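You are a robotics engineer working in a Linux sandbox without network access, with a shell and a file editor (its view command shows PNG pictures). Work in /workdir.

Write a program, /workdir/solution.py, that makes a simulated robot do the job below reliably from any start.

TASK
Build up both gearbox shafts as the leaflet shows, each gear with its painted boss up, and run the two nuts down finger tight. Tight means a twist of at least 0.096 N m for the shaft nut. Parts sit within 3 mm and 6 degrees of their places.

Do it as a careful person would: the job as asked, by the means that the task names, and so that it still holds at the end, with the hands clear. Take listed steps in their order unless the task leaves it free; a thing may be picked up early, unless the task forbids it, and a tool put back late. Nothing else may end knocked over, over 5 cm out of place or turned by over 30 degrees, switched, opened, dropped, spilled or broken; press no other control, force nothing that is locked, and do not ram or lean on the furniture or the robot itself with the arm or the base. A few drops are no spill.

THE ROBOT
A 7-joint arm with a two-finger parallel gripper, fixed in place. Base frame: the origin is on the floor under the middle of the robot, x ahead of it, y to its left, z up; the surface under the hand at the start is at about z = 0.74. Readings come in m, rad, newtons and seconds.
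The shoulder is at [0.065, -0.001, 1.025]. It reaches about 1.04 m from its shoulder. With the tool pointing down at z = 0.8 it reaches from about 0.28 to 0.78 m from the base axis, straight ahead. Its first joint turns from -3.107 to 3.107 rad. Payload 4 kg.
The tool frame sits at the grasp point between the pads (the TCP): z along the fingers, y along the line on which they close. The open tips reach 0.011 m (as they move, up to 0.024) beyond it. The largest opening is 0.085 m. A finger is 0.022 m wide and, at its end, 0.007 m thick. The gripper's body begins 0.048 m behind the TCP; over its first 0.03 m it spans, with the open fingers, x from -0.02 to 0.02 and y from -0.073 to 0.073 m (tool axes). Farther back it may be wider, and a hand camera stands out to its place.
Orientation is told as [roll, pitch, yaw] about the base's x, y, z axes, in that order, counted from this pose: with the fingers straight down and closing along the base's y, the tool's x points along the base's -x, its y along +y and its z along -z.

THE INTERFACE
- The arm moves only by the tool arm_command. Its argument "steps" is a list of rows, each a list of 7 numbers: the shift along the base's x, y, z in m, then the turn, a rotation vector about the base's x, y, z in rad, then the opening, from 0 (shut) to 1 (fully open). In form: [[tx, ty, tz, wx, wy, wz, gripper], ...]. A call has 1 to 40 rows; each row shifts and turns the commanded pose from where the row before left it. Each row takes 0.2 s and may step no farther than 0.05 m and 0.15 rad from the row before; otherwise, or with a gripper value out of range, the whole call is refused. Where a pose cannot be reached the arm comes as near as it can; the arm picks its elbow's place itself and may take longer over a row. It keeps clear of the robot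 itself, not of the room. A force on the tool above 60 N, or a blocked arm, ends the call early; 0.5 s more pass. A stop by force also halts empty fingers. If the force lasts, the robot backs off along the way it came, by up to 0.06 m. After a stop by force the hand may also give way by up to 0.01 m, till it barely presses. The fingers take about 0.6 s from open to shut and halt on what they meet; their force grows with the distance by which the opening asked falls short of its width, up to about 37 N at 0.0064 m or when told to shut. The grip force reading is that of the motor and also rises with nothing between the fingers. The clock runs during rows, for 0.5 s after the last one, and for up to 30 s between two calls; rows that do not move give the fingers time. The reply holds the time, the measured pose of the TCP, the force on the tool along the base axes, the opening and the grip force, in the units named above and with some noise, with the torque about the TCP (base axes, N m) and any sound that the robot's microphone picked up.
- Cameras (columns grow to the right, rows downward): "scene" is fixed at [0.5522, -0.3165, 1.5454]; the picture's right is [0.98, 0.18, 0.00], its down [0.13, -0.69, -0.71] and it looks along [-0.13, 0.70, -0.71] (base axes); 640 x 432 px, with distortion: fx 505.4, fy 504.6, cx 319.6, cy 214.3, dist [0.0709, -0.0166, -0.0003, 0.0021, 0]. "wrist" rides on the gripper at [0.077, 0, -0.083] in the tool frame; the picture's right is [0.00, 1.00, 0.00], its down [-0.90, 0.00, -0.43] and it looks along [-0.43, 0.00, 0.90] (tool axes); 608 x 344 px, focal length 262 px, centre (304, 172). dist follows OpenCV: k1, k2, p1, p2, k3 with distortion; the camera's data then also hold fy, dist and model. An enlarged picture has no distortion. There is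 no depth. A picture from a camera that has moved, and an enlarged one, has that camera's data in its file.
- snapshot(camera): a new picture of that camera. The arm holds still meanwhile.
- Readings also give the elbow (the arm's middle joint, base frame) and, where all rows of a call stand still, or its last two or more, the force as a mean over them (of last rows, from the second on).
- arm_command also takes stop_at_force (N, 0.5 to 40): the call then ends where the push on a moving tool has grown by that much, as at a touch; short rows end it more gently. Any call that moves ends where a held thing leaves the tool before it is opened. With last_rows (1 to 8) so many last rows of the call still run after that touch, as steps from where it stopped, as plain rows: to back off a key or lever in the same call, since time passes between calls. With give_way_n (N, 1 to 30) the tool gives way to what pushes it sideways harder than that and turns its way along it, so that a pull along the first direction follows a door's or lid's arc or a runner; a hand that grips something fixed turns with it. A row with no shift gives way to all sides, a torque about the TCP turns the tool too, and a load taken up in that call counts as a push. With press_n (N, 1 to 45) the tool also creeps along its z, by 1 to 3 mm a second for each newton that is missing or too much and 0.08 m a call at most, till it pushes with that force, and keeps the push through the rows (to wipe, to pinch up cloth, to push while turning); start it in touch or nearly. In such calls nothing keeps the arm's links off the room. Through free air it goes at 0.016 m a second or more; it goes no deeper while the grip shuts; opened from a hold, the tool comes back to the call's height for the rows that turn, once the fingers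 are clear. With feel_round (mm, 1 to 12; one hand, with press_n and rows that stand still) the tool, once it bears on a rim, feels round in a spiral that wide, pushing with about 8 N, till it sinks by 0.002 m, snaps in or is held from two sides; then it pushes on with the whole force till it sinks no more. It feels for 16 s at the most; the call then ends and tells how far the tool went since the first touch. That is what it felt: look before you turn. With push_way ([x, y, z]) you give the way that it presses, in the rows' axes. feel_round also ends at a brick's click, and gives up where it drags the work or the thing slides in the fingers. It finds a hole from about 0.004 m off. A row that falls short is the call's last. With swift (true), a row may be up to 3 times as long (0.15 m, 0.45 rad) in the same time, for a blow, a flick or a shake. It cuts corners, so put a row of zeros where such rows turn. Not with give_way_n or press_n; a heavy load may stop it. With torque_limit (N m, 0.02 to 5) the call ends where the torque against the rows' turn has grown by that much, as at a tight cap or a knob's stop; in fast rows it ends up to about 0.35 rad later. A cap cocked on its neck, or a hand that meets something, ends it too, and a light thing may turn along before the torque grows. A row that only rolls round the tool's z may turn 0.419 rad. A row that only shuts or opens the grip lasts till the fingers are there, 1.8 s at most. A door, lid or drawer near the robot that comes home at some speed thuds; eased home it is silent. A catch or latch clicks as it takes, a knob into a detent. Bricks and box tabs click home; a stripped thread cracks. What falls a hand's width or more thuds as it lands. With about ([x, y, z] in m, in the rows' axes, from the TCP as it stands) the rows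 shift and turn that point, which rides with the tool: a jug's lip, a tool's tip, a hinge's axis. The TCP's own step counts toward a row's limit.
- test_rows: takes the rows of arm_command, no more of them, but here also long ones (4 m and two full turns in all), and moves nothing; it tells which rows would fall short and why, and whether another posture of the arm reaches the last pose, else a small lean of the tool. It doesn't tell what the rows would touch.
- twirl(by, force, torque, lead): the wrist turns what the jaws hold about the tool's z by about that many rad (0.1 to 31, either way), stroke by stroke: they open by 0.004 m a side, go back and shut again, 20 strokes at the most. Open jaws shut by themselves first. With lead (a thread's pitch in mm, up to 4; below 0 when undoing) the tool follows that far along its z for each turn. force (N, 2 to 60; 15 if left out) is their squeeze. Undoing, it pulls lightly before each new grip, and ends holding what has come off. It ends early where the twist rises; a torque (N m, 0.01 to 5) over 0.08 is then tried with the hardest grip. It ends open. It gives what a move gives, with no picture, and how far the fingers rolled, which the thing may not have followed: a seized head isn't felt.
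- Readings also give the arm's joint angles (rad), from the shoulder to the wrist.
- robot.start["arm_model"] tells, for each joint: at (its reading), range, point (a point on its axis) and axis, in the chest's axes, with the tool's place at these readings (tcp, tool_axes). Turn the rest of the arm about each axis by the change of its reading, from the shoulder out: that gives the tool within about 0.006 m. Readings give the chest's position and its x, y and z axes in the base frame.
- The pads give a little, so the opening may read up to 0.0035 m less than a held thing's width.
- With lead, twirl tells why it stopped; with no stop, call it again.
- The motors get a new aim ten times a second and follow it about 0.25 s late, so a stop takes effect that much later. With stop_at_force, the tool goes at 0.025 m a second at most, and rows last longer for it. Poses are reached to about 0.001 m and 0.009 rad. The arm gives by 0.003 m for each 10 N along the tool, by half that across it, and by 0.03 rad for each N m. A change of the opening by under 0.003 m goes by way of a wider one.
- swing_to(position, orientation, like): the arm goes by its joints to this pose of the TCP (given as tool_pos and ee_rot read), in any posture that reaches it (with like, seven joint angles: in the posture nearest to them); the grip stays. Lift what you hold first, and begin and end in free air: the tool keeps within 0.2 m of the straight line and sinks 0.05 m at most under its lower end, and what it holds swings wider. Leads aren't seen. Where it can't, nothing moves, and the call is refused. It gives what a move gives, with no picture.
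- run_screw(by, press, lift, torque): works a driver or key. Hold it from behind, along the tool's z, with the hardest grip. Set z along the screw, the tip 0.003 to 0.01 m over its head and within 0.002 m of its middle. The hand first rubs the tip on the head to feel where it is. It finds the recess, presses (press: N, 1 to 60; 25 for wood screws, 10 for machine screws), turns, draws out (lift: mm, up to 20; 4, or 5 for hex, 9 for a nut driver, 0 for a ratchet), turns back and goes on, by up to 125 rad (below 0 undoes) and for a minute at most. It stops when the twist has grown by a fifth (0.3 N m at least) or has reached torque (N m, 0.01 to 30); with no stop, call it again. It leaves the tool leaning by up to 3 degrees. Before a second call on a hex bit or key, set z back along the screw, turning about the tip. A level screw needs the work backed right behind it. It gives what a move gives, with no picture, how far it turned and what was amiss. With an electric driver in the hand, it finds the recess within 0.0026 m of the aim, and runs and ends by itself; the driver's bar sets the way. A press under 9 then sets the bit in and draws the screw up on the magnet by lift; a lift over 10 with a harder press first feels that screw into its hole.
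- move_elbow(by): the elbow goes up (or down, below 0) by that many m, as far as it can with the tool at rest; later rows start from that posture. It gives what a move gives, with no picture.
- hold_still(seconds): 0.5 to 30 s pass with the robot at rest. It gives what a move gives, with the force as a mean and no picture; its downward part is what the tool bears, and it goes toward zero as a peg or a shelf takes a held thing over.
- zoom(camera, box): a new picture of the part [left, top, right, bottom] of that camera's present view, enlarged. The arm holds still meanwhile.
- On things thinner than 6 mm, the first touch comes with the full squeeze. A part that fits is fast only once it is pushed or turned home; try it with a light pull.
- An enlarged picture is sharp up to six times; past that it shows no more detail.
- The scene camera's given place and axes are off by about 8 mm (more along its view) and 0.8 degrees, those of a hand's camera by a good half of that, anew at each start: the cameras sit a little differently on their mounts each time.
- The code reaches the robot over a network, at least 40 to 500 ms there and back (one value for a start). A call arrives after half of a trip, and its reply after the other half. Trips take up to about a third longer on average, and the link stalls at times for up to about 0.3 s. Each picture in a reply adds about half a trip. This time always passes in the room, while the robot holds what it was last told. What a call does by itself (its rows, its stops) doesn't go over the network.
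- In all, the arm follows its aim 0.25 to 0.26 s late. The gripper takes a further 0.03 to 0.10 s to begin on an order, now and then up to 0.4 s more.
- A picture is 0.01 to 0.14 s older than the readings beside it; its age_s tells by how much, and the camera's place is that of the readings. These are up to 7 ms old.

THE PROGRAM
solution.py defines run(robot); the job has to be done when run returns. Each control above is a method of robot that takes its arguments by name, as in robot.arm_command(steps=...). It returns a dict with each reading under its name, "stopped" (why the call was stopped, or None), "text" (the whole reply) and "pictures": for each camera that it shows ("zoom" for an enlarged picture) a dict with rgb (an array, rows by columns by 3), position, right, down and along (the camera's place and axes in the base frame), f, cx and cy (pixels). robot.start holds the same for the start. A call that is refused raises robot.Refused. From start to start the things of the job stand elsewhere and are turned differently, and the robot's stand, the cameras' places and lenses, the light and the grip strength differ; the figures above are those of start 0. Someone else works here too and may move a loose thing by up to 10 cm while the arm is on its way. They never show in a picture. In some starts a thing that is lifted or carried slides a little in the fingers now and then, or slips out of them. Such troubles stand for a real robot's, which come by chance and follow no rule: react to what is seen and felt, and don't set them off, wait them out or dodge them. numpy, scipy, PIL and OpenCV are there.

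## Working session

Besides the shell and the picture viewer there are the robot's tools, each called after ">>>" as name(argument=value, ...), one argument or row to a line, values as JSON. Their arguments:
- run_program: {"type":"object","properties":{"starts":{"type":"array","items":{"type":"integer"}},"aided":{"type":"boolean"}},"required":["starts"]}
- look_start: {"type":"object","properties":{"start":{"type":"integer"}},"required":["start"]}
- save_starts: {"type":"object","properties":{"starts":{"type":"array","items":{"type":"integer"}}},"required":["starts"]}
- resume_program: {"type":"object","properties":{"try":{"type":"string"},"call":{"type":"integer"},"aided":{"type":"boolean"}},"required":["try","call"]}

Start 0 reads:
clock: 0.0
tool_pos: [0.1117, 0.3593, 1.1339]
ee_rot: [0.0, 0.0, 0.0]
wrist_force: [-0.9, -0.1, -0.1]
wrist_torque: [-0.02, 0.04, -0.02]
finger_gap: 0.0855
finger_force: 0.0
joint angles: [1.412, 0.115, -0.014, 1.454, 0.002, 1.573, 1.716]
elbow: [0.0736, 0.0476, 1.4428]
chest position: [-0.0, -0.0, 1.0249]
chest axes: [[1.0, -0.0002, 0.0], [0.0002, 1.0, 0.0], [0.0, 0.0, 1.0]]
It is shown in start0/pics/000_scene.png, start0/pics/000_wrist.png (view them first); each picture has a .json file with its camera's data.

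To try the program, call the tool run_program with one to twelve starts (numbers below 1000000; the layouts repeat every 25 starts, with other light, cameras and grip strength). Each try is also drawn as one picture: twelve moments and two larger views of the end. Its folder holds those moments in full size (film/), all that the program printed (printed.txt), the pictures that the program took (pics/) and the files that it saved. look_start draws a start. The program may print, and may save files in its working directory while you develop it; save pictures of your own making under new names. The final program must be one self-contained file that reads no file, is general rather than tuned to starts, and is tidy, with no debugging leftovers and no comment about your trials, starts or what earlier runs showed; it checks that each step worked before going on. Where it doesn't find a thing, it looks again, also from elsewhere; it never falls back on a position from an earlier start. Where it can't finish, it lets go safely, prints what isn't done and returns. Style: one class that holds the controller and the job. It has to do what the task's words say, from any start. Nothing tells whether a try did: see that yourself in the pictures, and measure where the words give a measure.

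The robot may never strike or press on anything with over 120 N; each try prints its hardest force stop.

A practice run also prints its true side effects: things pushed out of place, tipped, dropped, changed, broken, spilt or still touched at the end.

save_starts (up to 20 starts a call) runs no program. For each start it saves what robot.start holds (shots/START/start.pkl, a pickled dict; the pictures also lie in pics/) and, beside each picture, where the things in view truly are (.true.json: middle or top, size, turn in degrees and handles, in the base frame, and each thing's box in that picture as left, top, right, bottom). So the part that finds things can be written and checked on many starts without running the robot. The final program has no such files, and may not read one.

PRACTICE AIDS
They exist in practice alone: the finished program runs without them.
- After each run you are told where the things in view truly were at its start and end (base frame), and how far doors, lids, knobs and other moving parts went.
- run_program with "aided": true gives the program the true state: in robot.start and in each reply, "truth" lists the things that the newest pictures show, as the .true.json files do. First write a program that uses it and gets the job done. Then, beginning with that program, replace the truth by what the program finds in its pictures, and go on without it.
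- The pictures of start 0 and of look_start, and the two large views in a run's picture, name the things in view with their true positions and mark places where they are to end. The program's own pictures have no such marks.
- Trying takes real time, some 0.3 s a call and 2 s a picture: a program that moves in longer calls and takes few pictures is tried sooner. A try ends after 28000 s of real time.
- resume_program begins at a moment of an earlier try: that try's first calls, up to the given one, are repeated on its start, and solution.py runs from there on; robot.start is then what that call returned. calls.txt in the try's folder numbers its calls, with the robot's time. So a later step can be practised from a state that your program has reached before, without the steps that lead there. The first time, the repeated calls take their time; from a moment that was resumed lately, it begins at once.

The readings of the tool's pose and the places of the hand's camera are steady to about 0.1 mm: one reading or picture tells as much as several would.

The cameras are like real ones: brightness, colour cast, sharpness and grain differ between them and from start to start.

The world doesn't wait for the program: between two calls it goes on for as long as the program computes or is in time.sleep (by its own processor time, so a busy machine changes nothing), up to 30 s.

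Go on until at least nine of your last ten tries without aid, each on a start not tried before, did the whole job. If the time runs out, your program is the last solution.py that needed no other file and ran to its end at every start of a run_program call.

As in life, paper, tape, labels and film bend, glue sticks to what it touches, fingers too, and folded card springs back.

```bash
cd /workdir; ls -laR . | head -50; cat start0/pics/*.json; nproc; free -g; python3 -V
```

```text
.:
total 16
drwxr-xr-x  4 agent agent 4096 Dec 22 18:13 .
drwxr-xr-x 22 root  root  4096 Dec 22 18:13 ..
drwxr-xr-x  2 agent agent 4096 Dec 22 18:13 pics
drwxr-xr-x  3 agent agent 4096 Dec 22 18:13 start0

./pics:
total 8
drwxr-xr-x 2 agent agent 4096 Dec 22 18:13 .
drwxr-xr-x 4 agent agent 4096 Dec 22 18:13 ..

./start0:
total 12
drwxr-xr-x 3 agent agent 4096 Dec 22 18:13 .
drwxr-xr-x 4 agent agent 4096 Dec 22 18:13 ..
drwxr-xr-x 2 agent agent 4096 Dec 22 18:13 pics

./start0/pics:
total 772
drwxr-xr-x 2 agent agent   4096 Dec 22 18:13 .
drwxr-xr-x 3 agent agent   4096 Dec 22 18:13 ..
-rw-r--r-- 1 agent agent    275 Jan  1  1970 000_scene.json
-rw-r--r-- 1 agent agent 436751 Jan  1  1970 000_scene.png
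-rw-r--r-- 1 agent agent    195 Jan  1  1970 000_wrist.json
-rw-r--r-- 1 agent agent 333296 Jan  1  1970 000_wrist.png
{"position": [0.5522, -0.3165, 1.5454], "right": [0.9829, 0.1843, 0.0], "down": [0.1301, -0.694, -0.7081], "along": [-0.1305, 0.696, -0.7061], "f": 505.4, "cx": 319.6, "cy": 214.3, "fy": 504.6, "dist": [0.0709, -0.0166, -0.0003, 0.0021, 0], "model": "radial", "age_s": 0.049}{"position": [0.0363, 0.3595, 1.2167], "right": [0.0014, 1.0, 0.0012], "down": [0.9025, -0.0019, 0.4308], "along": [0.4308, 0.0004, -0.9025], "f": 262.1, "cx": 304.0, "cy": 172.0, "age_s": 0.021}2
               total        used        free      shared  buff/cache   available
Mem:               3           0           3           0           0           3
Swap:              0           0           0
Python 3.13.15
```

View /workdir/start0/pics/000_scene.png

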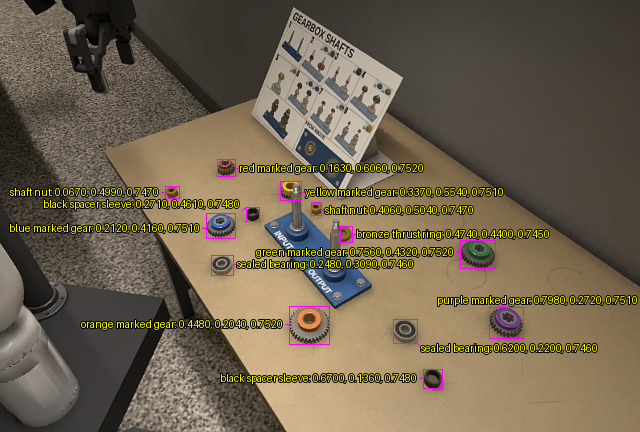

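View /workdir/start0/pics/000_wrist.png

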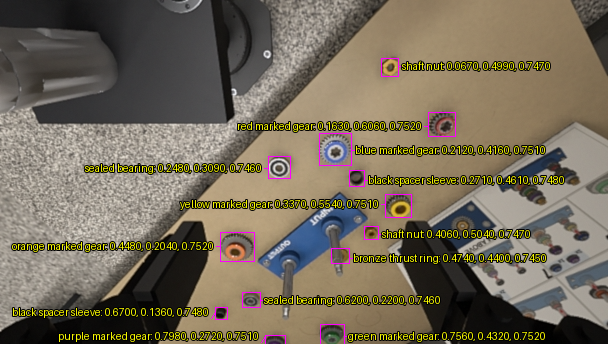

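>>> save_starts(
  starts=[0,1,2,3,4,5,6,7,8,9,10,11],
)

```text
shots/0: start.pkl, pics/000_scene.true.json, pics/000_wrist.true.json
shots/1: start.pkl, pics/000_scene.true.json, pics/000_wrist.true.json
shots/2: start.pkl, pics/000_scene.true.json, pics/000_wrist.true.json
shots/3: start.pkl, pics/000_scene.true.json, pics/000_wrist.true.json
shots/4: start.pkl, pics/000_scene.true.json, pics/000_wrist.true.json
shots/5: start.pkl, pics/000_scene.true.json, pics/000_wrist.true.json
shots/6: start.pkl, pics/000_scene.true.json, pics/000_wrist.true.json
shots/7: start.pkl, pics/000_scene.true.json, pics/000_wrist.true.json
shots/8: start.pkl, pics/000_scene.true.json, pics/000_wrist.true.json
shots/9: start.pkl, pics/000_scene.true.json, pics/000_wrist.true.json
shots/10: start.pkl, pics/000_scene.true.json, pics/000_wrist.true.json
shots/11: start.pkl, pics/000_scene.true.json, pics/000_wrist.true.json
```

```bash
cd /workdir; ls -R shots | head -30; cat shots/0/pics/*scene*.true.json; python3 -c "
import pickle
d=pickle.load(open('shots/0/start.pkl','rb'))
for k,v in d.items():
    if k=='pictures':
        for c,p in v.items(): print(c,{a:(b.shape if hasattr(b,'shape') else b) for a,b in p.items()})
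    else: print(k,v)
"; pip list 2>/dev/null
```

```text
shots:
0
1
10
11
2
3
4
5
6
7
8
9

shots/0:
pics
start.pkl

shots/0/pics:
000_scene.json
000_scene.png
000_scene.true.json
000_wrist.json
000_wrist.png
000_wrist.true.json

shots/1:
pics
start.pkl

{"time_s": 0.0, "things": [{"name": "red marked gear", "centre": [0.163, 0.606, 0.752], "size": [0.041, 0.041, 0.024], "yaw": 116.0, "tilt": 0, "foot_top_z": [0.74, 0.764], "box": [217, 159, 235, 176]}, {"name": "black spacer sleeve", "centre": [0.271, 0.461, 0.748], "size": [0.028, 0.028, 0.016], "yaw": 101.0, "tilt": 0, "foot_top_z": [0.74, 0.756], "box": [246, 207, 259, 221]}, {"name": "yellow marked gear", "centre": [0.337, 0.554, 0.751], "size": [0.049, 0.049, 0.022], "yaw": 35.0, "tilt": 0, "foot_top_z": [0.74, 0.762], "box": [280, 181, 301, 200]}, {"name": "blue marked gear", "centre": [0.212, 0.416, 0.751], "size": [0.059, 0.059, 0.022], "yaw": 55.0, "tilt": 0, "foot_top_z": [0.74, 0.762], "box": [206, 213, 235, 238]}, {"name": "sealed bearing", "centre": [0.248, 0.309, 0.746], "size": [0.042, 0.042, 0.013], "yaw": 59.0, "tilt": 0, "foot_top_z": [0.74, 0.753], "box": [211, 255, 233, 275]}, {"name": "orange marked gear", "centre": [0.448, 0.204, 0.752], "size": [0.073, 0.073, 0.024], "yaw": 50.0, "tilt": 0, "foot_top_z": [0.74, 0.764], "box": [289, 306, 329, 344]}, {"name": "black spacer sleeve", "centre": [0.67, 0.136, 0.748], "size": [0.028, 0.028, 0.016], "yaw": -1.0, "tilt": 0, "foot_top_z": [0.74, 0.756], "box": [423, 369, 442, 388]}, {"name": "green marked gear", "centre": [0.756, 0.432, 0.752], "size": [0.065, 0.065, 0.024], "yaw": 18.0, "tilt": 0, "foot_top_z": [0.74, 0.764], "box": [460, 240, 495, 268]}, {"name": "bronze thrust ring", "centre": [0.474, 0.44, 0.745], "size": [0.04, 0.04, 0.01], "yaw": 33.0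, "tilt": 0, "foot_top_z": [0.74, 0.75], "box": [340, 226, 352, 242]}, {"name": "purple marked gear", "centre": [0.798, 0.272, 0.751], "size": [0.055, 0.055, 0.022], "yaw": 28.0, "tilt": 0, "foot_top_z": [0.74, 0.762], "box": [489, 307, 523, 338]}, {"name": "sealed bearing", "centre": [0.62, 0.22, 0.746], "size": [0.042, 0.042, 0.013], "yaw": -89.0, "tilt": 0, "foot_top_z": [0.74, 0.753], "box": [393, 319, 417, 343]}, {"name": "shaft nut", "centre": [0.067, 0.499, 0.747], "size": [0.024, 0.028, 0.014], "yaw": 40.0, "tilt": 0, "foot_top_z": [0.74, 0.754], "box": [165, 186, 179, 198]}, {"name": "shaft nut", "centre": [0.406, 0.504, 0.747], "size": [0.024, 0.028, 0.014], "yaw": 132.0, "tilt": 0, "foot_top_z": [0.74, 0.754], "box": [311, 202, 321, 215]}]}stopped None
text clock: 0.0
tool_pos: [0.1117, 0.3593, 1.1339]
ee_rot: [0.0, 0.0, 0.0]
wrist_force: [-0.9, -0.1, -0.1]
wrist_torque: [-0.02, 0.04, -0.02]
finger_gap: 0.0855
finger_force: 0.0
joint angles: [1.412, 0.115, -0.014, 1.454, 0.002, 1.573, 1.716]
elbow: [0.0736, 0.0476, 1.4428]
chest position: [-0.0, -0.0, 1.0249]
chest axes: [[1.0, -0.0002, 0.0], [0.0002, 1.0, 0.0], [0.0, 0.0, 1.0]]
clock 0.0
tool_pos [0.1117, 0.3593, 1.1339]
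ee_rot [0.0, 0.0, 0.0]
wrist_force [-0.9, -0.1, -0.1]
wrist_torque [-0.02, 0.04, -0.02]
finger_gap 0.0855
finger_force 0.0
joint angles [1.412, 0.115, -0.014, 1.454, 0.002, 1.573, 1.716]
elbow [0.0736, 0.0476, 1.4428]
chest position [-0.0, -0.0, 1.0249]
chest axes [[1.0, -0.0002, 0.0], [0.0002, 1.0, 0.0], [0.0, 0.0, 1.0]]
scene {'position': (3,), 'right': (3,), 'down': (3,), 'along': (3,), 'f': 505.4, 'cx': 319.6, 'cy': 214.3, 'fy': 504.6, 'dist': (5,), 'model': 'radial', 'age_s': 0.049, 'rgb': (432, 640, 3)}
wrist {'position': (3,), 'right': (3,), 'down': (3,), 'along': (3,), 'f': 262.1, 'cx': 304.0, 'cy': 172.0, 'age_s': 0.021, 'rgb': (344, 608, 3)}
arm_model {'at': [1.41232, 0.11589, -0.01344, 1.45351, 0.00157, 1.57202, 1.71548], 'range': [[-3.05433, 3.05433], [-2.19911, 2.19911], [-3.05433, 3.05433], [0.03491, 2.53073], [-3.05433, 3.05433], [-2.04204, 2.04204], [-3.05433, 3.05433]], 'point': [[0.06, 0.0, -0.1284], [0.0653, -0.0009, 0.0], [0.0754, 0.0222, 0.209], [0.073, 0.0471, 0.4179], [0.0968, 0.2543, 0.4182], [0.1119, 0.3591, 0.4184], [0.1118, 0.3592, 0.2509]], 'axis': [[0.0, 0.0, 1.0], [-0.9875, 0.1578, 0.0], [-0.0183, -0.1142, -0.9933], [-0.9895, 0.1446, 0.0016], [-0.1446, -0.9895, -0.0014], [-0.9895, 0.1446, 0.0001], [0.0, -0.0002, 1.0]], 'slides': [False, False, False, False, False, False, False], 'tcp': [0.1118, 0.3592, 0.1089], 'tool_axes': [[-1.0, 0.0003, 0.0], [0.0003, 1.0, 0.0002], [0.0, 0.0002, -1.0]]}
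```

```bash
cd /workdir; python3 -c "
import numpy, scipy, cv2, PIL; print(numpy.__version__, scipy.__version__, cv2.__version__, PIL.__version__)
import pkgutil; print(sorted(m.name for m in pkgutil.iter_modules() if not m.name.startswith('_')))
"; mkdir -p dev; cat > dev/mont.py <<'E'
import sys, cv2, numpy as np
def mont(files, cols, scale=1):
    ims=[cv2.imread(f) if isinstance(f,str) else f for f in files]
    h=max(i.shape[0] for i in ims); w=max(i.shape[1] for i in ims)
    rows=(len(ims)+cols-1)//cols
    out=np.zeros((rows*h,cols*w,3),np.uint8)
    for k,i in enumerate(ims):
        out[k//cols*h:k//cols*h+i.shape[0],k%cols*w:k%cols*w+i.shape[1]]=i
    if scale!=1: out=cv2.resize(out,None,fx=scale,fy=scale,interpolation=cv2.INTER_AREA if scale<1 else cv2.INTER_CUBIC)
    return out
if __name__=='__main__':
    cv2.imwrite(sys.argv[1],mont(sys.argv[4:],int(sys.argv[2]),float(sys.argv[3])))
E
python3 dev/mont.py dev/m.png 3 1 shots/{1,2,3,4,5,6,7,8,9}/pics/000_scene.png; python3 dev/mont.py dev/m2.png 3 1 shots/{1,2,3,4,5,6,7,8,9}/pics/000_wrist.png; which gcc g++ cc
```

```text
2.3.5 1.16.1 4.12.0 12.3.0
['OpenGL', 'PIL', 'abc', 'absl', 'antigravity', 'argparse', 'array', 'ast', 'asyncio', 'base64', 'bdb', 'binascii', 'bisect', 'bz2', 'cProfile', 'calendar', 'cmath', 'cmd', 'code', 'codecs', 'codeop', 'collections', 'colorsys', 'compileall', 'concurrent', 'configparser', 'contextlib', 'contextvars', 'copy', 'copyreg', 'csv', 'ctypes', 'curses', 'cv2', 'dataclasses', 'datetime', 'dbm', 'decimal', 'difflib', 'dis', 'doctest', 'email', 'encodings', 'ensurepip', 'enum', 'etils', 'fcntl', 'filecmp', 'fileinput', 'fnmatch', 'fractions', 'fsspec', 'ftplib', 'functools', 'genericpath', 'getopt', 'getpass', 'gettext', 'glfw', 'glob', 'graphlib', 'grp', 'gzip', 'hashlib',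 'heapq', 'hmac', 'html', 'http', 'idlelib', 'imaplib', 'importlib', 'importlib_resources', 'inspect', 'io', 'ipaddress', 'json', 'keyword', 'linecache', 'locale', 'logging', 'lzma', 'mailbox', 'math', 'mimetypes', 'mmap', 'modulefinder', 'mujoco', 'multiprocessing', 'netrc', 'ntpath', 'nturl2path', 'numbers', 'numpy', 'opcode', 'operator', 'optparse', 'os', 'pathlib', 'pdb', 'pickle', 'pickletools', 'pkgutil', 'platform', 'plistlib', 'poplib', 'posixpath', 'pprint', 'profile', 'pstats', 'pty', 'py_compile', 'pyclbr', 'pydoc', 'pydoc_data', 'pyexpat', 'queue', 'quopri', 'random', 're', 'readline', 'reprlib', 'resource', 'rlcompleter', 'robot_link', 'runpy', 'sched', 'scipy', 'secrets', 'select', 'selectors', 'shelve', 'shlex', 'shutil', 'signal', 'site', 'smtplib', 'socket', 'socketserver', 'sqlite3', 'sre_compile', 'sre_constants', 'sre_parse', 'ssl', 'stat', 'statistics', 'string', 'stringprep', 'struct', 'subprocess', 'symtable', 'sysconfig', 'syslog', 'tabnanny', 'tarfile', 'tempfile', 'termios', 'test', 'textwrap', 'this', 'threading', 'timeit', 'tkinter', 'token', 'tokenize', 'tomllib', 'trace', 'traceback', 'tracemalloc', 'tty', 'turtle', 'turtledemo', 'types', 'typing', 'typing_extensions', 'unicodedata', 'unittest', 'urllib', 'uuid', 'venv', 'warnings', 'wave', 'weakref', 'webbrowser', 'wsgiref', 'xml', 'xmlrpc', 'xxlimited', 'xxlimited_35', 'xxsubtype', 'zipapp', 'zipfile', 'zipimport', 'zipp', 'zlib', 'zoneinfo']which: no gcc in (/usr/local/sbin:/usr/local/bin:/usr/sbin:/usr/bin:/sbin:/bin)
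which: no g++ in (/usr/local/sbin:/usr/local/bin:/usr/sbin:/usr/bin:/sbin:/bin)
which: no cc in (/usr/local/sbin:/usr/local/bin:/usr/sbin:/usr/bin:/sbin:/bin)
```

View /workdir/dev/m.png

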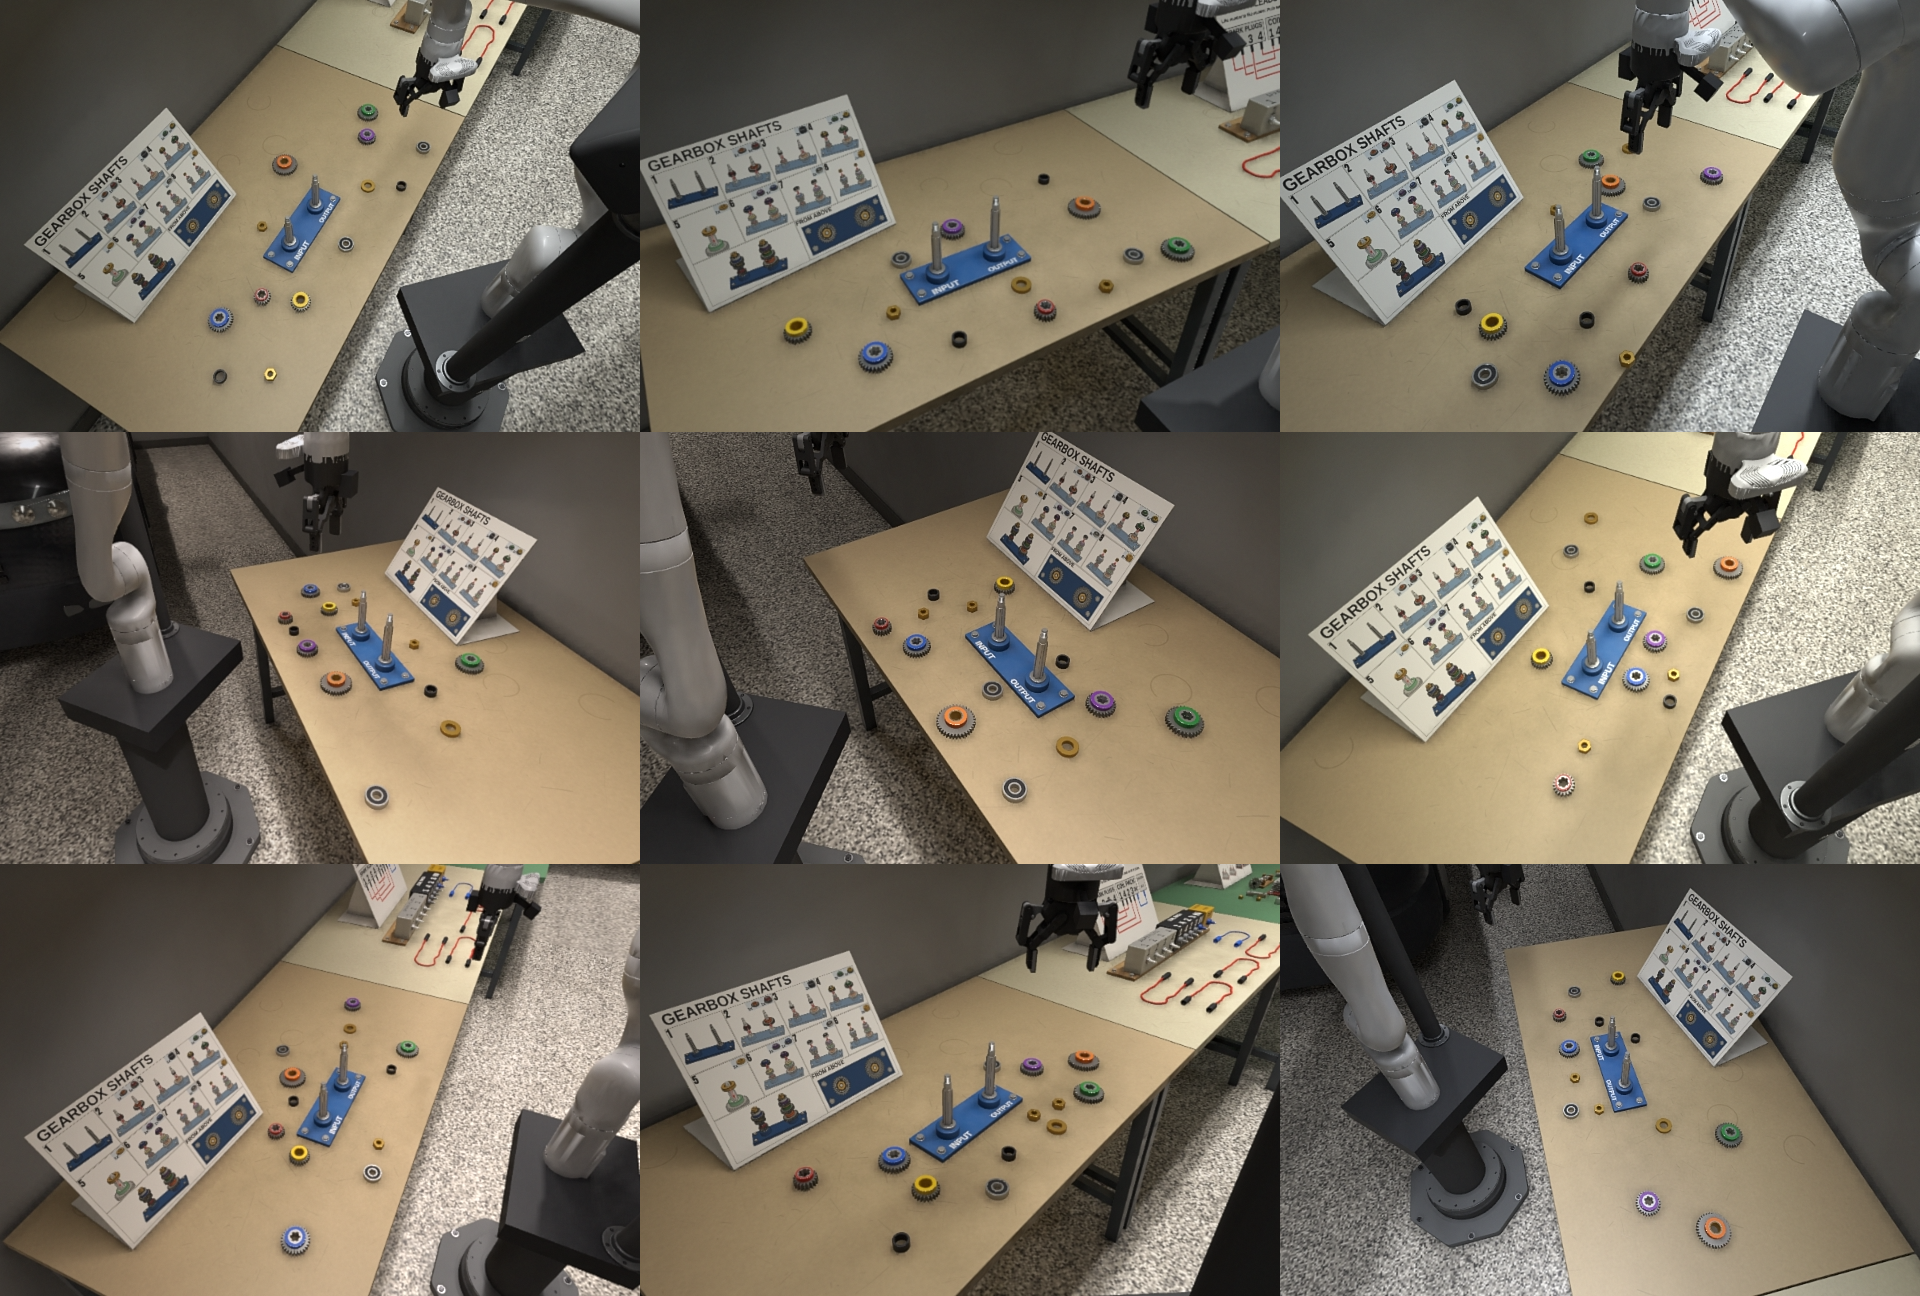

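View /workdir/dev/m2.png

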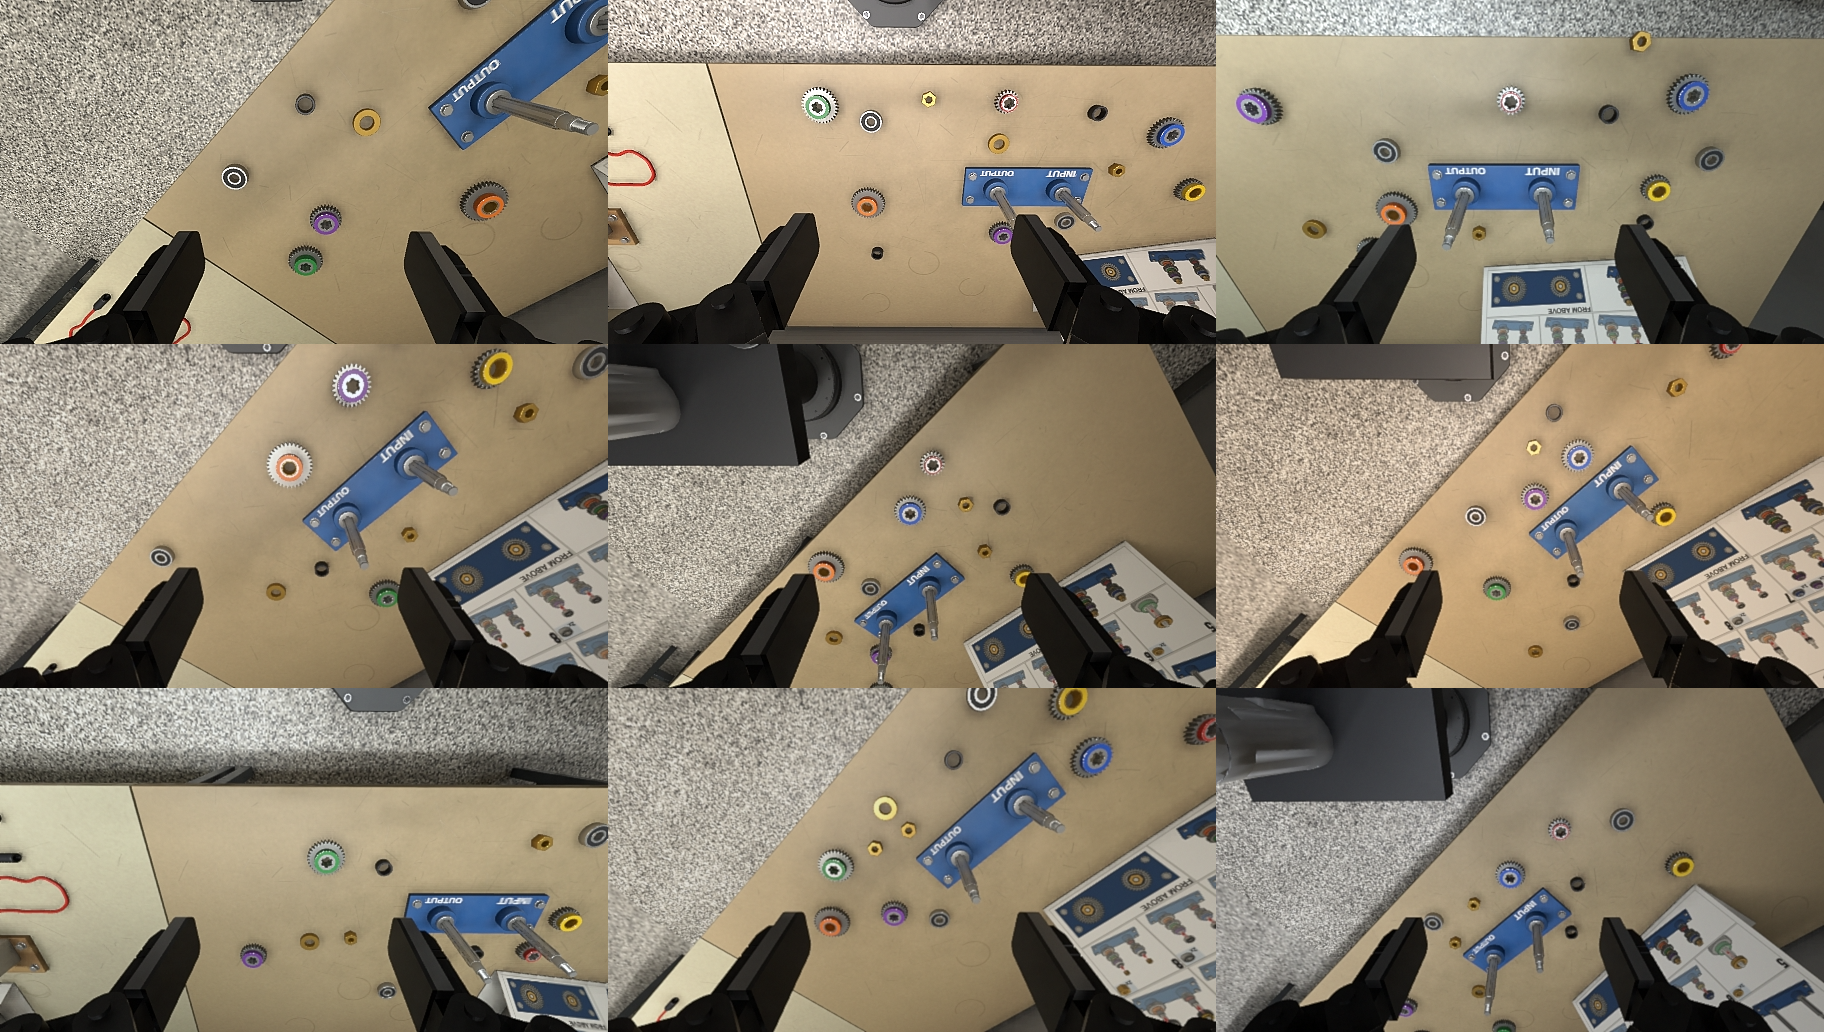

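```bash
cd /workdir; cat > solution.py <<'E'
def run(robot):
    for box in ([0,90,260,300],[0,110,130,220],[100,95,230,200],[10,180,140,300],[120,150,260,270],[250,180,410,310]):
        r = robot.zoom(camera="scene", box=box)
        print(r["text"]); print({k:(v.shape if hasattr(v,'shape') and v.ndim>1 else v) for k,v in r["pictures"]["zoom"].items()})
    print(r.get("truth"))
    r = robot.arm_command(steps=[[0,0,0,0,0,0,1]])
    print(r["text"]); print(r.keys(), r["pictures"].keys())
E
python3 - <<'E'
import json,glob
for s in range(12):
    t={}
    for c in ('scene','wrist'):
        for th in json.load(open(f'/workdir/shots/{s}/pics/000_{c}.true.json'))['things']:
            t[(th['name'],tuple(th['centre']))]=th
    print(s,len(t))
    if s<3:
        for k in sorted(t): print('   ',t[k])
E
```

```text
0 13
    {'name': 'black spacer sleeve', 'centre': [0.271, 0.461, 0.748], 'size': [0.028, 0.028, 0.016], 'yaw': 101.0, 'tilt': 0, 'foot_top_z': [0.74, 0.756], 'box': [349, 170, 364, 186]}
    {'name': 'black spacer sleeve', 'centre': [0.67, 0.136, 0.748], 'size': [0.028, 0.028, 0.016], 'yaw': -1.0, 'tilt': 0, 'foot_top_z': [0.74, 0.756], 'box': [215, 307, 227, 319]}
    {'name': 'blue marked gear', 'centre': [0.212, 0.416, 0.751], 'size': [0.059, 0.059, 0.022], 'yaw': 55.0, 'tilt': 0, 'foot_top_z': [0.74, 0.762], 'box': [319, 133, 351, 165]}
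    {'name': 'bronze thrust ring', 'centre': [0.474, 0.44, 0.745], 'size': [0.04, 0.04, 0.01], 'yaw': 33.0, 'tilt': 0, 'foot_top_z': [0.74, 0.75], 'box': [331, 248, 349, 263]}
    {'name': 'green marked gear', 'centre': [0.756, 0.432, 0.752], 'size': [0.065, 0.065, 0.024], 'yaw': 18.0, 'tilt': 0, 'foot_top_z': [0.74, 0.764], 'box': [320, 324, 344, 344]}
    {'name': 'orange marked gear', 'centre': [0.448, 0.204, 0.752], 'size': [0.073, 0.073, 0.024], 'yaw': 50.0, 'tilt': 0, 'foot_top_z': [0.74, 0.764], 'box': [220, 232, 254, 261]}
    {'name': 'purple marked gear', 'centre': [0.798, 0.272, 0.751], 'size': [0.055, 0.055, 0.022], 'yaw': 28.0, 'tilt': 0, 'foot_top_z': [0.74, 0.762], 'box': [265, 335, 285, 344]}
    {'name': 'red marked gear', 'centre': [0.163, 0.606, 0.752], 'size': [0.041, 0.041, 0.024], 'yaw': 116.0, 'tilt': 0, 'foot_top_z': [0.74, 0.764], 'box': [428, 112, 455, 136]}
    {'name': 'sealed bearing', 'centre': [0.248, 0.309, 0.746], 'size': [0.042, 0.042, 0.013], 'yaw': 59.0, 'tilt': 0, 'foot_top_z': [0.74, 0.753], 'box': [268, 156, 290, 178]}
    {'name': 'sealed bearing', 'centre': [0.62, 0.22, 0.746], 'size': [0.042, 0.042, 0.013], 'yaw': -89.0, 'tilt': 0, 'foot_top_z': [0.74, 0.753], 'box': [242, 292, 260, 307]}
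    {'name': 'shaft nut', 'centre': [0.067, 0.499, 0.747], 'size': [0.024, 0.028, 0.014], 'yaw': 40.0, 'tilt': 0, 'foot_top_z': [0.74, 0.754], 'box': [381, 58, 398, 76]}
    {'name': 'shaft nut', 'centre': [0.406, 0.504, 0.747], 'size': [0.024, 0.028, 0.014], 'yaw': 132.0, 'tilt': 0, 'foot_top_z': [0.74, 0.754], 'box': [364, 226, 378, 239]}
    {'name': 'yellow marked gear', 'centre': [0.337, 0.554, 0.751], 'size': [0.049, 0.049, 0.022], 'yaw': 35.0, 'tilt': 0, 'foot_top_z': [0.74, 0.762], 'box': [385, 194, 411, 217]}
1 13
    {'name': 'black spacer sleeve', 'centre': [0.07, 0.679, 0.748], 'size': [0.028, 0.028, 0.016], 'yaw': -169.0, 'tilt': 0, 'foot_top_z': [0.74, 0.756]}
    {'name': 'black spacer sleeve', 'centre': [0.447, 0.104, 0.748], 'size': [0.028, 0.028, 0.016], 'yaw': -138.0, 'tilt': 0, 'foot_top_z': [0.74, 0.756], 'box': [295, 93, 315, 115]}
    {'name': 'blue marked gear', 'centre': [0.198, 0.659, 0.751], 'size': [0.059, 0.059, 0.022], 'yaw': 13.0, 'tilt': 0, 'foot_top_z': [0.74, 0.762]}
    {'name': 'bronze thrust ring', 'centre': [0.474, 0.195, 0.745], 'size': [0.04, 0.04, 0.01], 'yaw': 109.0, 'tilt': 0, 'foot_top_z': [0.74, 0.75], 'box': [352, 108, 381, 136]}
    {'name': 'green marked gear', 'centre': [0.744, 0.104, 0.752], 'size': [0.065, 0.065, 0.024], 'yaw': 113.0, 'tilt': 0, 'foot_top_z': [0.74, 0.764], 'box': [288, 245, 323, 276]}
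    {'name': 'orange marked gear', 'centre': [0.611, 0.407, 0.752], 'size': [0.073, 0.073, 0.024], 'yaw': 101.0, 'tilt': 0, 'foot_top_z': [0.74, 0.764], 'box': [459, 181, 509, 222]}
    {'name': 'purple marked gear', 'centre': [0.648, 0.139, 0.751], 'size': [0.055, 0.055, 0.022], 'yaw': 17.0, 'tilt': 0, 'foot_top_z': [0.74, 0.762], 'box': [310, 204, 342, 235]}
    {'name': 'red marked gear', 'centre': [0.227, 0.552, 0.752], 'size': [0.041, 0.041, 0.024], 'yaw': 128.0, 'tilt': 0, 'foot_top_z': [0.74, 0.764]}
    {'name': 'sealed bearing', 'centre': [0.31, 0.311, 0.746], 'size': [0.042, 0.042, 0.013], 'yaw': 150.0, 'tilt': 0, 'foot_top_z': [0.74, 0.753], 'box': [458, 0, 491, 10]}
    {'name': 'sealed bearing', 'centre': [0.563, -0.011, 0.746], 'size': [0.042, 0.042, 0.013], 'yaw': -137.0, 'tilt': 0, 'foot_top_z': [0.74, 0.753], 'box': [221, 164, 249, 190]}
    {'name': 'shaft nut', 'centre': [0.044, 0.571, 0.747], 'size': [0.024, 0.028, 0.014], 'yaw': -135.0, 'tilt': 0, 'foot_top_z': [0.74, 0.754]}
    {'name': 'shaft nut', 'centre': [0.422, 0.513, 0.747], 'size': [0.024, 0.028, 0.014], 'yaw': 158.0, 'tilt': 0, 'foot_top_z': [0.74, 0.754], 'box': [586, 74, 608, 96]}
    {'name': 'yellow marked gear', 'centre': [0.19, 0.464, 0.751], 'size': [0.049, 0.049, 0.022], 'yaw': 157.0, 'tilt': 0, 'foot_top_z': [0.74, 0.762]}
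2 13
    {'name': 'black spacer sleeve', 'centre': [0.406, 0.413, 0.748], 'size': [0.028, 0.028, 0.016], 'yaw': 169.0, 'tilt': 0, 'foot_top_z': [0.74, 0.756], 'box': [479, 105, 500, 121]}
    {'name': 'black spacer sleeve', 'centre': [0.748, -0.013, 0.748], 'size': [0.028, 0.028, 0.016], 'yaw': 151.0, 'tilt': 0, 'foot_top_z': [0.74, 0.756], 'box': [263, 247, 276, 260]}
    {'name': 'blue marked gear', 'centre': [0.445, 0.557, 0.751], 'size': [0.059, 0.059, 0.022], 'yaw': 58.0, 'tilt': 0, 'foot_top_z': [0.74, 0.762], 'box': [538, 117, 577, 149]}
    {'name': 'bronze thrust ring', 'centre': [0.468, 0.239, 0.745], 'size': [0.04, 0.04, 0.01], 'yaw': 30.0, 'tilt': 0, 'foot_top_z': [0.74, 0.75], 'box': [380, 133, 401, 154]}
    {'name': 'green marked gear', 'centre': [0.396, -0.101, 0.752], 'size': [0.065, 0.065, 0.024], 'yaw': 58.0, 'tilt': 0, 'foot_top_z': [0.74, 0.764], 'box': [193, 87, 231, 124]}
    {'name': 'orange marked gear', 'centre': [0.607, -0.026, 0.752], 'size': [0.073, 0.073, 0.024], 'yaw': -67.0, 'tilt': 0, 'foot_top_z': [0.74, 0.764], 'box': [243, 187, 277, 218]}
    {'name': 'purple marked gear', 'centre': [0.685, 0.277, 0.751], 'size': [0.055, 0.055, 0.022], 'yaw': 82.0, 'tilt': 0, 'foot_top_z': [0.74, 0.762], 'box': [381, 221, 405, 244]}
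    {'name': 'red marked gear', 'centre': [0.387, 0.241, 0.752], 'size': [0.041, 0.041, 0.024], 'yaw': 132.0, 'tilt': 0, 'foot_top_z': [0.74, 0.764], 'box': [386, 89, 411, 114]}
    {'name': 'sealed bearing', 'centre': [0.425, -0.009, 0.746], 'size': [0.042, 0.042, 0.013], 'yaw': -145.0, 'tilt': 0, 'foot_top_z': [0.74, 0.753], 'box': [252, 110, 275, 133]}
    {'name': 'sealed bearing', 'centre': [0.652, 0.416, 0.746], 'size': [0.042, 0.042, 0.013], 'yaw': -105.0, 'tilt': 0, 'foot_top_z': [0.74, 0.753], 'box': [446, 212, 468, 230]}
    {'name': 'shaft nut', 'centre': [0.383, 0.099, 0.747], 'size': [0.024, 0.028, 0.014], 'yaw': 142.0, 'tilt': 0, 'foot_top_z': [0.74, 0.754], 'box': [314, 91, 328, 107]}
    {'name': 'shaft nut', 'centre': [0.523, 0.49, 0.747], 'size': [0.024, 0.028, 0.014], 'yaw': -72.0, 'tilt': 0, 'foot_top_z': [0.74, 0.754], 'box': [500, 163, 517, 177]}
    {'name': 'yellow marked gear', 'centre': [0.568, 0.658, 0.751], 'size': [0.049, 0.049, 0.022], 'yaw': -82.0, 'tilt': 0, 'foot_top_z': [0.74, 0.762], 'box': [565, 178, 597, 201]}
3 13
4 13
5 13
6 13
7 13
8 13
9 13
10 13
11 13
```

>>> run_program(
  starts=[2],
  aided=true,
)

```text
start 2: the program ran to its end; ended at 3 s after 7 calls; force stops 0; side effects: none; picture: runs/002_start2/film.png
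truly, at the start (base frame, m): red marked gear middle [0.387, 0.241, 0.752], turned 132.0 degrees; black spacer sleeve middle [0.406, 0.413, 0.748], turned 169.0 degrees; yellow marked gear middle [0.568, 0.658, 0.751], turned -82.0 degrees; blue marked gear middle [0.445, 0.557, 0.751], turned 58.0 degrees; sealed bearing middle [0.652, 0.416, 0.746], turned -105.0 degrees; orange marked gear middle [0.607, -0.026, 0.752], turned -67.0 degrees; black spacer sleeve middle [0.748, -0.013, 0.748], turned 151.0 degrees; green marked gear middle [0.396, -0.101, 0.752], turned 58.0 degrees; bronze thrust ring middle [0.468, 0.239, 0.745], turned 30.0 degrees; purple marked gear middle [0.685, 0.277, 0.751], turned 82.0 degrees; sealed bearing middle [0.425, -0.009, 0.746], turned -145.0 degrees; shaft nut middle [0.383, 0.099, 0.747], turned 142.0 degrees; shaft nut middle [0.523, 0.49, 0.747], turned -72.0 degrees
truly, at the end (base frame, m): red marked gear middle [0.387, 0.241, 0.752], turned 132.0 degrees; black spacer sleeve middle [0.406, 0.413, 0.748], turned 169.0 degrees; yellow marked gear middle [0.568, 0.658, 0.751], turned -82.0 degrees; blue marked gear middle [0.445, 0.557, 0.751], turned 58.0 degrees; sealed bearing middle [0.652, 0.416, 0.746], turned -105.0 degrees; orange marked gear middle [0.607, -0.026, 0.752], turned -67.0 degrees; black spacer sleeve middle [0.748, -0.013, 0.748], turned 151.0 degrees; green marked gear middle [0.396, -0.101, 0.752], turned 58.0 degrees; bronze thrust ring middle [0.468, 0.239, 0.745], turned 30.0 degrees; purple marked gear middle [0.685, 0.277, 0.751], turned 82.0 degrees; sealed bearing middle [0.425, -0.009, 0.746], turned -145.0 degrees; shaft nut middle [0.383, 0.099, 0.747], turned 142.0 degrees; shaft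 nut middle [0.523, 0.49, 0.747], turned -72.0 degrees
 'black spacer sleeve', 'centre': [0.406, 0.413, 0.748], 'size': [0.028, 0.028, 0.016], 'yaw': 169.0, 'tilt': 0, 'foot_top_z': [0.74, 0.756]}, {'name': 'yellow marked gear', 'centre': [0.568, 0.658, 0.751], 'size': [0.049, 0.049, 0.022], 'yaw': -82.0, 'tilt': 0, 'foot_top_z': [0.74, 0.762]}, {'name': 'blue marked gear', 'centre': [0.445, 0.557, 0.751], 'size': [0.059, 0.059, 0.022], 'yaw': 58.0, 'tilt': 0, 'foot_top_z': [0.74, 0.762]}, {'name': 'sealed bearing', 'centre': [0.652, 0.416, 0.746], 'size': [0.042, 0.042, 0.013], 'yaw': -105.0, 'tilt': 0, 'foot_top_z': [0.74, 0.753]}, {'name': 'orange marked gear', 'centre': [0.607, -0.026, 0.752], 'size': [0.073, 0.073, 0.024], 'yaw': -67.0, 'tilt': 0, 'foot_top_z': [0.74, 0.764]}, {'name': 'black spacer sleeve', 'centre': [0.748, -0.013, 0.748], 'size': [0.028, 0.028, 0.016], 'yaw': 151.0, 'tilt': 0, 'foot_top_z': [0.74, 0.756]}, {'name': 'green marked gear', 'centre': [0.396, -0.101, 0.752], 'size': [0.065, 0.065, 0.024], 'yaw': 58.0, 'tilt': 0, 'foot_top_z': [0.74, 0.764]}, {'name': 'bronze thrust ring', 'centre': [0.468, 0.239, 0.745], 'size': [0.04, 0.04, 0.01], 'yaw': 30.0, 'tilt': 0, 'foot_top_z': [0.74, 0.75]}, {'name': 'purple marked gear', 'centre': [0.685, 0.277, 0.751], 'size': [0.055, 0.055, 0.022], 'yaw': 82.0, 'tilt': 0, 'foot_top_z': [0.74, 0.762]}, {'name': 'sealed bearing', 'centre': [0.425, -0.009, 0.746], 'size': [0.042, 0.042, 0.013], 'yaw': -145.0, 'tilt': 0, 'foot_top_z': [0.74, 0.753]}, {'name': 'shaft nut', 'centre': [0.383, 0.099, 0.747], 'size': [0.024, 0.028, 0.014], 'yaw': 142.0, 'tilt': 0, 'foot_top_z': [0.74, 0.754]}, {'name': 'shaft nut', 'centre': [0.523, 0.49, 0.747], 'size': [0.024, 0.028, 0.014], 'yaw': -72.0, 'tilt': 0, 'foot_top_z':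 [0.74, 0.754]}]
clock: 2.9
tool_pos: [0.3695, 0.0705, 1.1553]
ee_rot: [0.0, 0.0, 0.0]
wrist_force: [0.1, 0.1, -0.4]
mean force: [0.05, -0.02, -0.22]
wrist_torque: [0.0, -0.01, 0.01]
finger_gap: 0.0852
finger_force: 0.1
joint angles: [2.012, -0.38, 1.29, 1.529, 0.368, 1.714, 2.454]
elbow: [0.1335, -0.1307, 1.4199]
joints allow a turn about the tool's z of: [5.934, -1.047]
chest position: [0.0001, -0.0001, 1.0249]
chest axes: [[1.0, 0.0, 0.0], [0.0, 1.0, 0.0], [0.0, 0.0, 1.0]]
dict_keys(['stopped', 'text', 'clock', 'tool_pos', 'ee_rot', 'wrist_force', 'mean force', 'wrist_torque', 'finger_gap', 'finger_force', 'joint angles', 'elbow', "joints allow a turn about the tool's z of", 'chest position', 'chest axes', 'truth', 'pictures']) dict_keys([])
```

```bash
cd /workdir; ls -R runs/002_start2 | head -40; cat runs/002_start2/calls.txt; head -c 2500 runs/002_start2/printed.txt; cat runs/002_start2/pics/001*.json; python3 dev/mont.py dev/m.png 2 1 runs/002_start2/pics/*zoom*.png
```

```text
runs/002_start2:
calls.txt
film
film.png
pics
printed.txt
solution.py

runs/002_start2/film:
00_0s.png
01_0s.png
02_0s.png
03_0s.png
04_0s.png
05_0s.png
06_3s.png
07_3s.png
08_3s.png
09_3s.png
10_3s.png
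11_3s.png

runs/002_start2/pics:
000_scene.json
000_scene.png
000_wrist.json
000_wrist.png
001_zoom.json
001_zoom.png
002_zoom.json
002_zoom.png
003_zoom.json
003_zoom.png
004_zoom.json
004_zoom.png
005_zoom.json
005_zoom.png
006_zoom.json
006_zoom.png
1 0.1 s zoom
2 0.4 s zoom
3 0.8 s zoom
4 1.1 s zoom
5 1.5 s zoom
6 1.8 s zoom
7 2.9 s arm_command
2.08 times; it has an f, cx and cy of its own
{'position': array([-0.1835,  0.7326,  1.5446]), 'right': array([-0.4814, -0.8765,  0.    ]), 'down': array([-0.539 ,  0.296 , -0.7886]), 'along': array([ 0.6912, -0.3796, -0.6149]), 'f': 1191.3, 'cx': 665.1, 'cy': 257.3, 'age_s': 0.095, 'rgb': (435, 640, 3)}
3.98 times; it has an f, cx and cy of its own
{'position': array([-0.1835,  0.7326,  1.5446]), 'right': array([-0.4814, -0.8765,  0.    ]), 'down': array([-0.539 ,  0.296 , -0.7886]), 'along': array([ 0.6912, -0.3796, -0.6149]), 'f': 2285.7, 'cx': 1276.1, 'cy': 412.5, 'age_s': 0.086, 'rgb': (435, 640, 3)}
4.15 times; it has an f, cx and cy of its own
{'position': array([-0.1835,  0.7326,  1.5446]), 'right': array([-0.4814, -0.8765,  0.    ]), 'down': array([-0.539 ,  0.296 , -0.7886]), 'along': array([ 0.6912, -0.3796, -0.6149]), 'f': 2383.5, 'cx': 957.9, 'cy': 494.0, 'age_s': 0.084, 'rgb': (435, 640, 3)}
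3.65 times; it has an f, cx and cy of its own
{'position': array([-0.1835,  0.7326,  1.5446]), 'right': array([-0.4814, -0.8765,  0.    ]), 'down': array([-0.539 ,  0.296 , -0.7886]), 'along': array([ 0.6912, -0.3796, -0.6149]), 'f': 2092.4, 'cx': 1168.2, 'cy': 124.3, 'age_s': 0.069, 'rgb': (435, 640, 3)}
3.62 times; it has an f, cx and cy of its own
{'position': array([-0.1835,  0.7326,  1.5446]), 'right': array([-0.4814, -0.8765,  0.    ]), 'down': array([-0.539 ,  0.296 , -0.7886]), 'along': array([ 0.6912, -0.3796, -0.6149]), 'f': 2079.8, 'cx': 787.2, 'cy': 233.0, 'age_s': 0.087, 'rgb': (435, 640, 3)}
3.35 times; it has an f, cx and cy of its own
{'position': array([-0.1835,  0.7326,  1.5446]), 'right': array([-0.4814, -0.8765,  0.    ]), 'down': array([-0.539 ,  0.296 , -0.7886]), 'along': array([ 0.6912, -0.3796, -0.6149]), 'f': 1921.0, 'cx': 285.4, 'cy': 114.9, 'age_s': 0.072, 'rgb': (435, 640, 3)}
[{'name': 'red marked gear', 'centre': [0.387, 0.241, 0.752], 'size': [0.041, 0.041, 0.024], 'yaw': 132.0, 'tilt': 0, 'foot_top_z': [0.74, 0.764]}, {'name': 'black spacer sleeve', 'centre': [0.406, 0.413, 0.748], 'size': [0.028, 0.028, 0.016], 'yaw': 169.0, 'tilt': 0, 'foot_top_z': [0.74, 0.756]}, {'name': 'yellow marked gear', 'centre': [0.568, 0.658, 0.751], 'size': [0.049, 0.049, 0.022], 'yaw': -82.0, 'tilt': 0, 'foot_top_z': [0.74, 0.762]}, {'name': 'blue marked gear', 'centre': [0.445, 0.557, 0.751], 'size': [0.059, 0.059, 0.022], 'yaw': 58.0, 'tilt': 0, 'foot_top_z': [0.74, 0.762]}, {'name': 'sealed bearing', 'centre': [0.652, 0.416, 0.746], 'size'{"position": [-0.1835, 0.7326, 1.5446], "right": [-0.4814, -0.8765, 0.0], "down": [-0.539, 0.296, -0.7886], "along": [0.6912, -0.3796, -0.6149], "f": 1191.3, "cx": 665.1, "cy": 257.3, "age_s": 0.095}
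```

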